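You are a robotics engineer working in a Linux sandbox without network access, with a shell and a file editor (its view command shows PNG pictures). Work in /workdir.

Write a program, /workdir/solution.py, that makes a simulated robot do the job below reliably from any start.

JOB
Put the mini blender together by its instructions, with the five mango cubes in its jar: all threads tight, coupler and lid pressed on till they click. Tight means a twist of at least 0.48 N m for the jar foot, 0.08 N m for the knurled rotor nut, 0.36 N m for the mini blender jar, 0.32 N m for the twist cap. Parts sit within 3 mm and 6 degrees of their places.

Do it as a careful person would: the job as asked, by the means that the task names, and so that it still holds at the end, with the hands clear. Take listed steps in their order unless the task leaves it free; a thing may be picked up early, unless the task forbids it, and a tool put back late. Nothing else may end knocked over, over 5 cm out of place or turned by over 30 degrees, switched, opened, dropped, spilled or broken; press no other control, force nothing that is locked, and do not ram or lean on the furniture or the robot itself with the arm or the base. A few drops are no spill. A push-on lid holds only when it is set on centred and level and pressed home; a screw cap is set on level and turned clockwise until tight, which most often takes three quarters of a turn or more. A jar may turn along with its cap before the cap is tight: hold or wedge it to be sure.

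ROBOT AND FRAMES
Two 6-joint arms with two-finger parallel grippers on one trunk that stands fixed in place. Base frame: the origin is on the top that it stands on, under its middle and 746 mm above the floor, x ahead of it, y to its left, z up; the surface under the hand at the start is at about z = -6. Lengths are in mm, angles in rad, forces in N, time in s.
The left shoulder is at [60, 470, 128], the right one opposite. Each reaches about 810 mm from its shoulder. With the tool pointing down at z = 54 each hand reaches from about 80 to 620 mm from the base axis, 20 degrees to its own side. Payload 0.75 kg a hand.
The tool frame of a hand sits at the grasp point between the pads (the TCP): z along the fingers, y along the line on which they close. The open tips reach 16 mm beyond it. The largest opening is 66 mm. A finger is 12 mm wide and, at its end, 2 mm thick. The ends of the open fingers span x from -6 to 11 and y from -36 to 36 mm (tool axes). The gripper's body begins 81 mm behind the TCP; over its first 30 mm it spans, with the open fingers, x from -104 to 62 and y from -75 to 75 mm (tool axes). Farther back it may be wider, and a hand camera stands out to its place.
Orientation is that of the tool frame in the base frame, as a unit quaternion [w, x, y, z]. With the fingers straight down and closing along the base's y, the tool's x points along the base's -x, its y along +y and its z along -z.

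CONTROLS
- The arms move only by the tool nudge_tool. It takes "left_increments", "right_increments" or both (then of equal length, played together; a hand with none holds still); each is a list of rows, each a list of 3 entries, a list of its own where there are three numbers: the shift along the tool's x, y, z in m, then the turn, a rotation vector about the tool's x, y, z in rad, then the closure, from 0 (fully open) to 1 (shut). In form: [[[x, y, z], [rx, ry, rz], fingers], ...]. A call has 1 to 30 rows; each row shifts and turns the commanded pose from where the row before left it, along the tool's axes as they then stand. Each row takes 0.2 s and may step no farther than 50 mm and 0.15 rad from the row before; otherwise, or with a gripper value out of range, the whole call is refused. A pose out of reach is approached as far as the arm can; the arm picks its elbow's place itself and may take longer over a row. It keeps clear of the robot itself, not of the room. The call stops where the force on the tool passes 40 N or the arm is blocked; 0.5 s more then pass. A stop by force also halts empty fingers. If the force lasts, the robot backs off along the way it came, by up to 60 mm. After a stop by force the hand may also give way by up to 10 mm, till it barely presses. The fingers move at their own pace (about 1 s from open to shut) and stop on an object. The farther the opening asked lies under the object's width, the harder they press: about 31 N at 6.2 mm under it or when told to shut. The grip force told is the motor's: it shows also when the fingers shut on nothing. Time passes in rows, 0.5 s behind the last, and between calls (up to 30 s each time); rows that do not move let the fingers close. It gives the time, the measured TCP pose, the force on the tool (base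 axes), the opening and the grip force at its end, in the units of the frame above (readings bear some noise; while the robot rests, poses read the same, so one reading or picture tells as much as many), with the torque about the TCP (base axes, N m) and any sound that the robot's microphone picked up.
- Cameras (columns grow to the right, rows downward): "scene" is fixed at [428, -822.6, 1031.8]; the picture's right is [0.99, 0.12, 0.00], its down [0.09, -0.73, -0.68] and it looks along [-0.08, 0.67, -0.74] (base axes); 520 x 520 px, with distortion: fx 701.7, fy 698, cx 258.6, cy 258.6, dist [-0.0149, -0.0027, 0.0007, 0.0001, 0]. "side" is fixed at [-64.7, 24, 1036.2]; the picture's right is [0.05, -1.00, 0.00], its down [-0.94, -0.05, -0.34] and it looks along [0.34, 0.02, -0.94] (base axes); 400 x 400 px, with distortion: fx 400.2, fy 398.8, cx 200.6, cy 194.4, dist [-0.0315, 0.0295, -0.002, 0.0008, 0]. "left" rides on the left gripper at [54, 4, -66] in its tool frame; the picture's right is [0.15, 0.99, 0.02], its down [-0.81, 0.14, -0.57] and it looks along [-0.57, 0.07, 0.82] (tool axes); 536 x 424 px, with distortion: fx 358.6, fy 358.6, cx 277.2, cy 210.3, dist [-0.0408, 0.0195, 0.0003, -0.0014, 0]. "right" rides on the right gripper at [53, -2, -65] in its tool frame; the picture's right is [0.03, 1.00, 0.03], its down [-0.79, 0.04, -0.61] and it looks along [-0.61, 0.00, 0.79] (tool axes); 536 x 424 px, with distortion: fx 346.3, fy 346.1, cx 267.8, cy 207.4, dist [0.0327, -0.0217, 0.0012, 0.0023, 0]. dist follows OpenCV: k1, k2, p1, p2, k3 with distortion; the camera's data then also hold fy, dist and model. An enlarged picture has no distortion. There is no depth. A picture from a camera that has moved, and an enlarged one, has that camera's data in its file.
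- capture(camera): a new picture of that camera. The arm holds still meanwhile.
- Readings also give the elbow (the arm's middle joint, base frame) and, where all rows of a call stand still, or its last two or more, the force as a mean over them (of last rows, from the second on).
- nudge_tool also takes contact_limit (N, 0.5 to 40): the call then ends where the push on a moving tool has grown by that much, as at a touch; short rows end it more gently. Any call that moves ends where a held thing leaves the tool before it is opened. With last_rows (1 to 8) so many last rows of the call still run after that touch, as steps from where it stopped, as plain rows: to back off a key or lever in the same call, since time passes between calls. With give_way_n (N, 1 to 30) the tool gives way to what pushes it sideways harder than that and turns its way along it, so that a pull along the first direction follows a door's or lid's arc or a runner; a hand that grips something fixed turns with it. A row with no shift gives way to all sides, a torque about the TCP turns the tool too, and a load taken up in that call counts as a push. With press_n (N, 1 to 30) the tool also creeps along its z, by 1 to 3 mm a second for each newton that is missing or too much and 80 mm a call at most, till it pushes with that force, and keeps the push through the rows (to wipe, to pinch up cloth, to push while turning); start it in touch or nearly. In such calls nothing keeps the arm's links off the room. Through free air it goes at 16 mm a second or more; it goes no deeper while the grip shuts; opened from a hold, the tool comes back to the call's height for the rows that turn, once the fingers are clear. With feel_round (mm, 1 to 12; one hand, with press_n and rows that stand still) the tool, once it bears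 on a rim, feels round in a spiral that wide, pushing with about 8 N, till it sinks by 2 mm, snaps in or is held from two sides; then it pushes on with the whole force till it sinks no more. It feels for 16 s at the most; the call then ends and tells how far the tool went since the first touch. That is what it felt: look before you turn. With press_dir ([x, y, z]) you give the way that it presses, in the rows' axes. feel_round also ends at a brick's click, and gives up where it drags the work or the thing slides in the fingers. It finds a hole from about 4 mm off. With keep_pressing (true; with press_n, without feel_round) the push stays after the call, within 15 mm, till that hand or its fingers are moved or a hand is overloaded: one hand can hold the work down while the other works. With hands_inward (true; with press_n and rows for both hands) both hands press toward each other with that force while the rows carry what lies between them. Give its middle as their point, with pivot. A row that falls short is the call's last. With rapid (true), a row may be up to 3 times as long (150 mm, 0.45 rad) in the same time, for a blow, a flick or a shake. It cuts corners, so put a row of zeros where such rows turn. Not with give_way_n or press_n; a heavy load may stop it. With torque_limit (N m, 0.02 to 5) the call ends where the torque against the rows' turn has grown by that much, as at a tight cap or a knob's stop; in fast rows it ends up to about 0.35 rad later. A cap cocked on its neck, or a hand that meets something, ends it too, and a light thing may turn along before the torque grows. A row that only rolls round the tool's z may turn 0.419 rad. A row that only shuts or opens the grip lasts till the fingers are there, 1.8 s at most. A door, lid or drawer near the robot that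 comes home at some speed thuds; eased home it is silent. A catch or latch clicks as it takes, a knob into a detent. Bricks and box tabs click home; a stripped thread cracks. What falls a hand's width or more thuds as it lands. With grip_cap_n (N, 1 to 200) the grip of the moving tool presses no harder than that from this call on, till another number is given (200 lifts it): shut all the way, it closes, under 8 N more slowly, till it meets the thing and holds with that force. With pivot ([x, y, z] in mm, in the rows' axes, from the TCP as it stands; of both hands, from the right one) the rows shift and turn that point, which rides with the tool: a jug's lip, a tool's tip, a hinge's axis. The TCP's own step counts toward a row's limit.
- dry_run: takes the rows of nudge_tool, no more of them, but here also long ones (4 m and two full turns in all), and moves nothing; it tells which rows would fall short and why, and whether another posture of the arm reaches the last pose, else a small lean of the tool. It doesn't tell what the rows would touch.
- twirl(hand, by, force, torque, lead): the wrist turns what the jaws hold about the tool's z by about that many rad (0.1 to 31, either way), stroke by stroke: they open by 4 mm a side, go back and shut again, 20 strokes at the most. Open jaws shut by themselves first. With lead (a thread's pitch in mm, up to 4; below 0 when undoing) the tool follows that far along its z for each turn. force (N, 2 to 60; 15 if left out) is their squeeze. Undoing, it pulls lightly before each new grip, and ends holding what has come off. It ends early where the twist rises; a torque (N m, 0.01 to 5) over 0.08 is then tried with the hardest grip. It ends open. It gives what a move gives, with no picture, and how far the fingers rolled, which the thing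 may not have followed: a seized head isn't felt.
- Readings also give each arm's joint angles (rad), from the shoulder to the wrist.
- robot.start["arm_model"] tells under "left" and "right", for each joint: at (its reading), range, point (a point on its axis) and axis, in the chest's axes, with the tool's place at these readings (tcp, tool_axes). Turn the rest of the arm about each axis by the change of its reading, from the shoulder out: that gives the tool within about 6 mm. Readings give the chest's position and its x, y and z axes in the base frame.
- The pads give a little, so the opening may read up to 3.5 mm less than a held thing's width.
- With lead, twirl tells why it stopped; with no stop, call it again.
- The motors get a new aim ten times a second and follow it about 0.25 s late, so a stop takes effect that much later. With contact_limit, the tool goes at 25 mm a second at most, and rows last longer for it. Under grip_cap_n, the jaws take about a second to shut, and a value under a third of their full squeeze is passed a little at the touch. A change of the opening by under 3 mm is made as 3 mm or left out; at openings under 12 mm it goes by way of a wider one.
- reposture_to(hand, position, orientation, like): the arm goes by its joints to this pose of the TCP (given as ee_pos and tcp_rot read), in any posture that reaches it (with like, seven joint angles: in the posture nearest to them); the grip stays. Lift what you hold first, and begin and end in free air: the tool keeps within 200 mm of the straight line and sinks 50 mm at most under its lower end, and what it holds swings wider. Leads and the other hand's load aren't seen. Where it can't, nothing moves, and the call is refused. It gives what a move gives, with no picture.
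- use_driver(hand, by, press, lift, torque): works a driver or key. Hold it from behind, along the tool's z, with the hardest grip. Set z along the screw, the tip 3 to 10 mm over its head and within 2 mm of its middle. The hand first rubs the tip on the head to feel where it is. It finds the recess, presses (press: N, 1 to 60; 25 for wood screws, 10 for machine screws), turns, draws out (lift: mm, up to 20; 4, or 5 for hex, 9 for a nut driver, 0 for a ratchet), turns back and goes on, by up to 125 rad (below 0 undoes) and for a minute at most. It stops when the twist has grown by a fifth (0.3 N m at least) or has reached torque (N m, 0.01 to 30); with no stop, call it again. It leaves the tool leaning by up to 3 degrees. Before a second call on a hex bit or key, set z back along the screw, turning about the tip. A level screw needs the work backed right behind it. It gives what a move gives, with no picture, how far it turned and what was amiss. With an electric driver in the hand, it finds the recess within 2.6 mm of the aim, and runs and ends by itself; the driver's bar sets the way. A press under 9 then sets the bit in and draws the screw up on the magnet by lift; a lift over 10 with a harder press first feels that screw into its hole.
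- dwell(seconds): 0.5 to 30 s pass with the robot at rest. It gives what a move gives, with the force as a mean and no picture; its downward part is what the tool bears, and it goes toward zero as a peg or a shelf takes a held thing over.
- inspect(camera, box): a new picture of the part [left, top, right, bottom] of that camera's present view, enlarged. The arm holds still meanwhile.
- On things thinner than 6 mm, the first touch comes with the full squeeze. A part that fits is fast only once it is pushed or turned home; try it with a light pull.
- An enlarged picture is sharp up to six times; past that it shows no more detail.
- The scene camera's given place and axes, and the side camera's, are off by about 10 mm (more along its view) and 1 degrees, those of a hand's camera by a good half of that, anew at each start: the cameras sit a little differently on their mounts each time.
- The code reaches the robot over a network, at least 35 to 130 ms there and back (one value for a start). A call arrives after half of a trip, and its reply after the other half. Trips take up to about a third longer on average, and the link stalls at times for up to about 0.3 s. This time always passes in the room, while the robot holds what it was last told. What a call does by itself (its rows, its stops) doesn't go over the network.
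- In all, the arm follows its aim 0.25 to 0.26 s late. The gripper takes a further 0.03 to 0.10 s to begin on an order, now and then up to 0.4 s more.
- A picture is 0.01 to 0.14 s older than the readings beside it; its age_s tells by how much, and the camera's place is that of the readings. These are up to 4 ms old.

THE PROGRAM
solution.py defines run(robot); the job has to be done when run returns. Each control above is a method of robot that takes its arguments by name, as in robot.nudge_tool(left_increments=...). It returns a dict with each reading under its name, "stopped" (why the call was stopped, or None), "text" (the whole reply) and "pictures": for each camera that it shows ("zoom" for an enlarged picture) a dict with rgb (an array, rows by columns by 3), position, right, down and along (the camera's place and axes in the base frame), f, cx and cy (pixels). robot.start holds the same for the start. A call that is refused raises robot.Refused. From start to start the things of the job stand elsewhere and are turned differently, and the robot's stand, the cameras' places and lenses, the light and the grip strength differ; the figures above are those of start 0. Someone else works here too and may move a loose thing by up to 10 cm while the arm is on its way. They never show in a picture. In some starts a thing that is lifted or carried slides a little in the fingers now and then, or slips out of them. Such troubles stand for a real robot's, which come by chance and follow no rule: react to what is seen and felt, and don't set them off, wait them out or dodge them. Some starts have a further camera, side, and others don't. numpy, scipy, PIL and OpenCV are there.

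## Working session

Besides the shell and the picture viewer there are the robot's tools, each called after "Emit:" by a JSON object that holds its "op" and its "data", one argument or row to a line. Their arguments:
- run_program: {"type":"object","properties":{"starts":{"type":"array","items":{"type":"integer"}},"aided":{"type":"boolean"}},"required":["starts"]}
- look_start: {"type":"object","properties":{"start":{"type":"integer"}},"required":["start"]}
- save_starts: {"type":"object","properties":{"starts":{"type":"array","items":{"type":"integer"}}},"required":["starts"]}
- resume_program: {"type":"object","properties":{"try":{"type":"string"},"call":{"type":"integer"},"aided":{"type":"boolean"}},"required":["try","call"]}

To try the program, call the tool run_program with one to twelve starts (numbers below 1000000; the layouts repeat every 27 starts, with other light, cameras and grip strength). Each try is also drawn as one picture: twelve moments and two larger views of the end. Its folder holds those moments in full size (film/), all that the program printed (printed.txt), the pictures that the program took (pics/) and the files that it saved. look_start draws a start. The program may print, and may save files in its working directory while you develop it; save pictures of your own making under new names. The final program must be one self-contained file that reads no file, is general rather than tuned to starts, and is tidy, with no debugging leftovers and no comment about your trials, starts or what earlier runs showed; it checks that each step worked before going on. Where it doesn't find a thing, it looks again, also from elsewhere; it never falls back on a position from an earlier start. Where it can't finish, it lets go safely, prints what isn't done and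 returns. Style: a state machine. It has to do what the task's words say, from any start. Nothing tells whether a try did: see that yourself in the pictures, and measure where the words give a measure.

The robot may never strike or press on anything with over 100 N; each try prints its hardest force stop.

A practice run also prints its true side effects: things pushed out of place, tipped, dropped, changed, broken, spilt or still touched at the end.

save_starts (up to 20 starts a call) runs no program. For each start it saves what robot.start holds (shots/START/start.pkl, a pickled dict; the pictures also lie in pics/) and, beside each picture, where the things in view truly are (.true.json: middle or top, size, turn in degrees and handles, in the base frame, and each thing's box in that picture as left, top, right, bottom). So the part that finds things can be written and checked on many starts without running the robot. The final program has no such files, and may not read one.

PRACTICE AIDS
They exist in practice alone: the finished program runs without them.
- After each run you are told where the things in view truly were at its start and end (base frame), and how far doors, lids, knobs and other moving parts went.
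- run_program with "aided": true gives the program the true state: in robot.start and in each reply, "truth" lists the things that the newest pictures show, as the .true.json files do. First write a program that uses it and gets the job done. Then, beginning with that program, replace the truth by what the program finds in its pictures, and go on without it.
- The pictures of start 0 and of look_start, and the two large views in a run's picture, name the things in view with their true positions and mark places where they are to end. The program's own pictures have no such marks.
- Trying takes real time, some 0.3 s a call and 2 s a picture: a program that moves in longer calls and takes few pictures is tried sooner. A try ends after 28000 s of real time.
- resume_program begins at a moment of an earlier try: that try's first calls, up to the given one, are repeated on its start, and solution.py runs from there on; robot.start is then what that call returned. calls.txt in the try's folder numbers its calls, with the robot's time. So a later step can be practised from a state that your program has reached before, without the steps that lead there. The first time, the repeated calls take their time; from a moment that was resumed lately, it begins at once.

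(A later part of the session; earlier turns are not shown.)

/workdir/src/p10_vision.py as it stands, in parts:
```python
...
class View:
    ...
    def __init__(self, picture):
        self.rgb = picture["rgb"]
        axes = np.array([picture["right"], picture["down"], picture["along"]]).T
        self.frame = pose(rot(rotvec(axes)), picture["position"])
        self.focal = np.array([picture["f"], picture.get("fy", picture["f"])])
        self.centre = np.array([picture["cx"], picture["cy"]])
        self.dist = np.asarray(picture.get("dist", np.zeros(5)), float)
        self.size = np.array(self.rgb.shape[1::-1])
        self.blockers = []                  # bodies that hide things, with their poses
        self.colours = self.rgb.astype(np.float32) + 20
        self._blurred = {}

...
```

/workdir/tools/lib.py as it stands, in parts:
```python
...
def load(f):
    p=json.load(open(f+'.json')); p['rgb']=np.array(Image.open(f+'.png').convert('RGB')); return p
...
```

View /tmp/a.png

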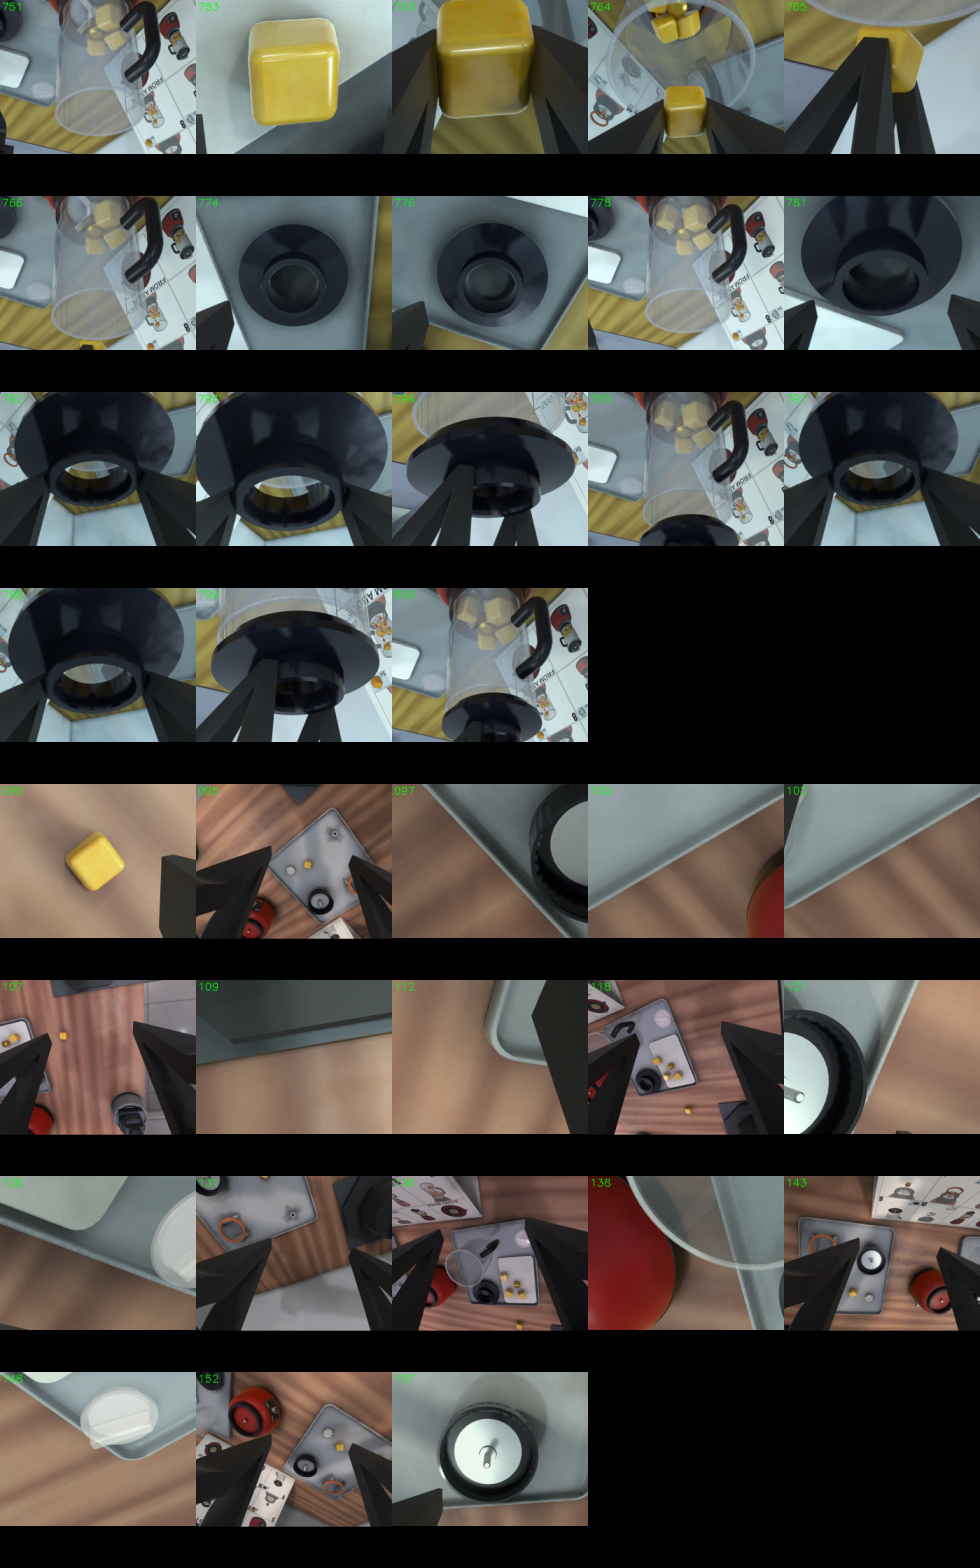

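```bash
cd /workdir; rm -f /tmp/a.png; python3 - <<'E'
import glob,cv2,numpy as np,os
top=[]
for n in (766,778,800):
    im=cv2.imread(f'runs/069_start231/pics/{n}_zoom.png'); h,w=im.shape[:2]
    r=int(0.22*min(h,w)); y,x=r,int(0.48*w)
    top.append(cv2.resize(im[y-r:y+r,x-r:x+r],(360,360),interpolation=cv2.INTER_CUBIC))
fs=sorted(glob.glob('runs/069_start229/pics/*.png'),key=lambda f:int(os.path.basename(f).split('_')[0]))[100:124:2]
t=[]
for f in fs:
    im=cv2.resize(cv2.imread(f),(180,142),interpolation=cv2.INTER_AREA); cv2.putText(im,os.path.basename(f).split('_')[0],(2,14),0,0.5,(0,255,0),1); t.append(im)
cv2.imwrite('/tmp/a.png',np.vstack([np.hstack(top),np.hstack(t[:6]),np.hstack(t[6:])]))
E
cmp solution.py runs/069_start235/solution.py && echo same
```

```text
same
```

View /tmp/a.png

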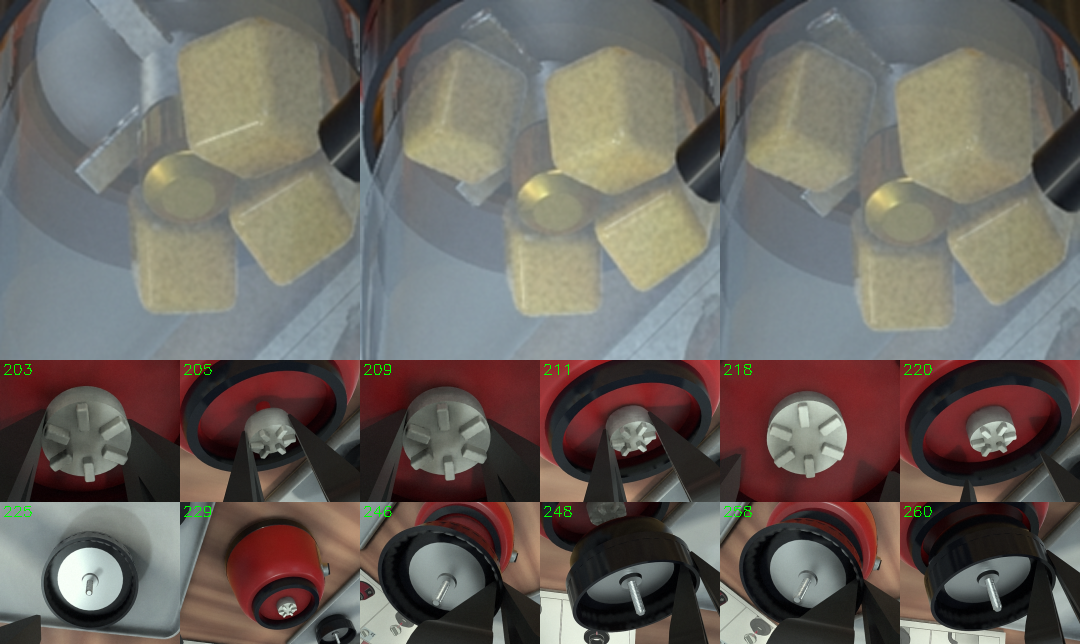

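```bash
cd /workdir; rm -f /tmp/a.png; python3 - <<'E'
import glob,cv2,numpy as np,os,json
fs=sorted(glob.glob('runs/069_start231/pics/*.png'),key=lambda f:int(os.path.basename(f).split('_')[0]))
t=[]
for f in fs:
    n=int(os.path.basename(f).split('_')[0])
    if not 640<n<800: continue
    j=json.load(open(f[:-3]+'json')); im=cv2.imread(f); h,w=im.shape[:2]
    d=np.array([353,-35,128.])-j['position']; z=d@np.array(j['along'])
    if z<=0: continue
    u,v=j['cx']+j['f']*(d@np.array(j['right']))/z,j['cy']+j['f']*(d@np.array(j['down']))/z
    r=j['f']*52/z
    if -0.3*r<u<w+0.3*r and -0.4*r<v<h+0.3*r:
        k=120/r; c=cv2.warpAffine(im,np.array([[k,0,120-k*u],[0,k,120-k*v]]),(240,240),flags=cv2.INTER_CUBIC)
        cv2.putText(c,str(n),(2,14),0,0.5,(0,255,0),1); t.append(c)
t+=[t[0]*0]*(-len(t)%5)
cv2.imwrite('/tmp/a.png',np.vstack([np.hstack(t[i:i+5]) for i in range(0,len(t),5)]))
E
```

```text
(no output)
```

View /tmp/a.png

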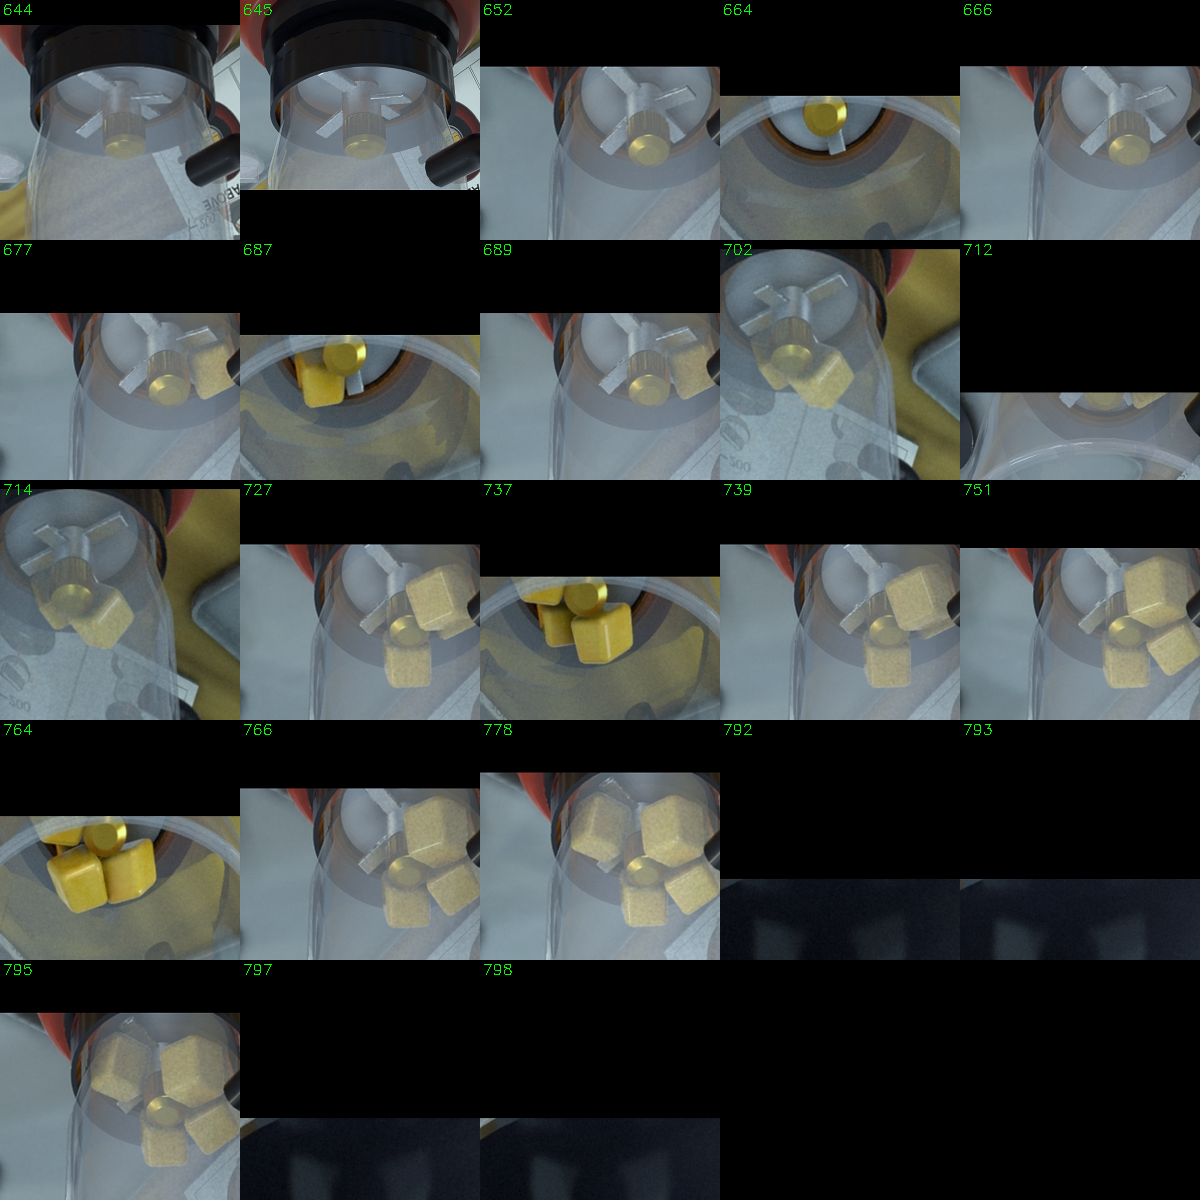

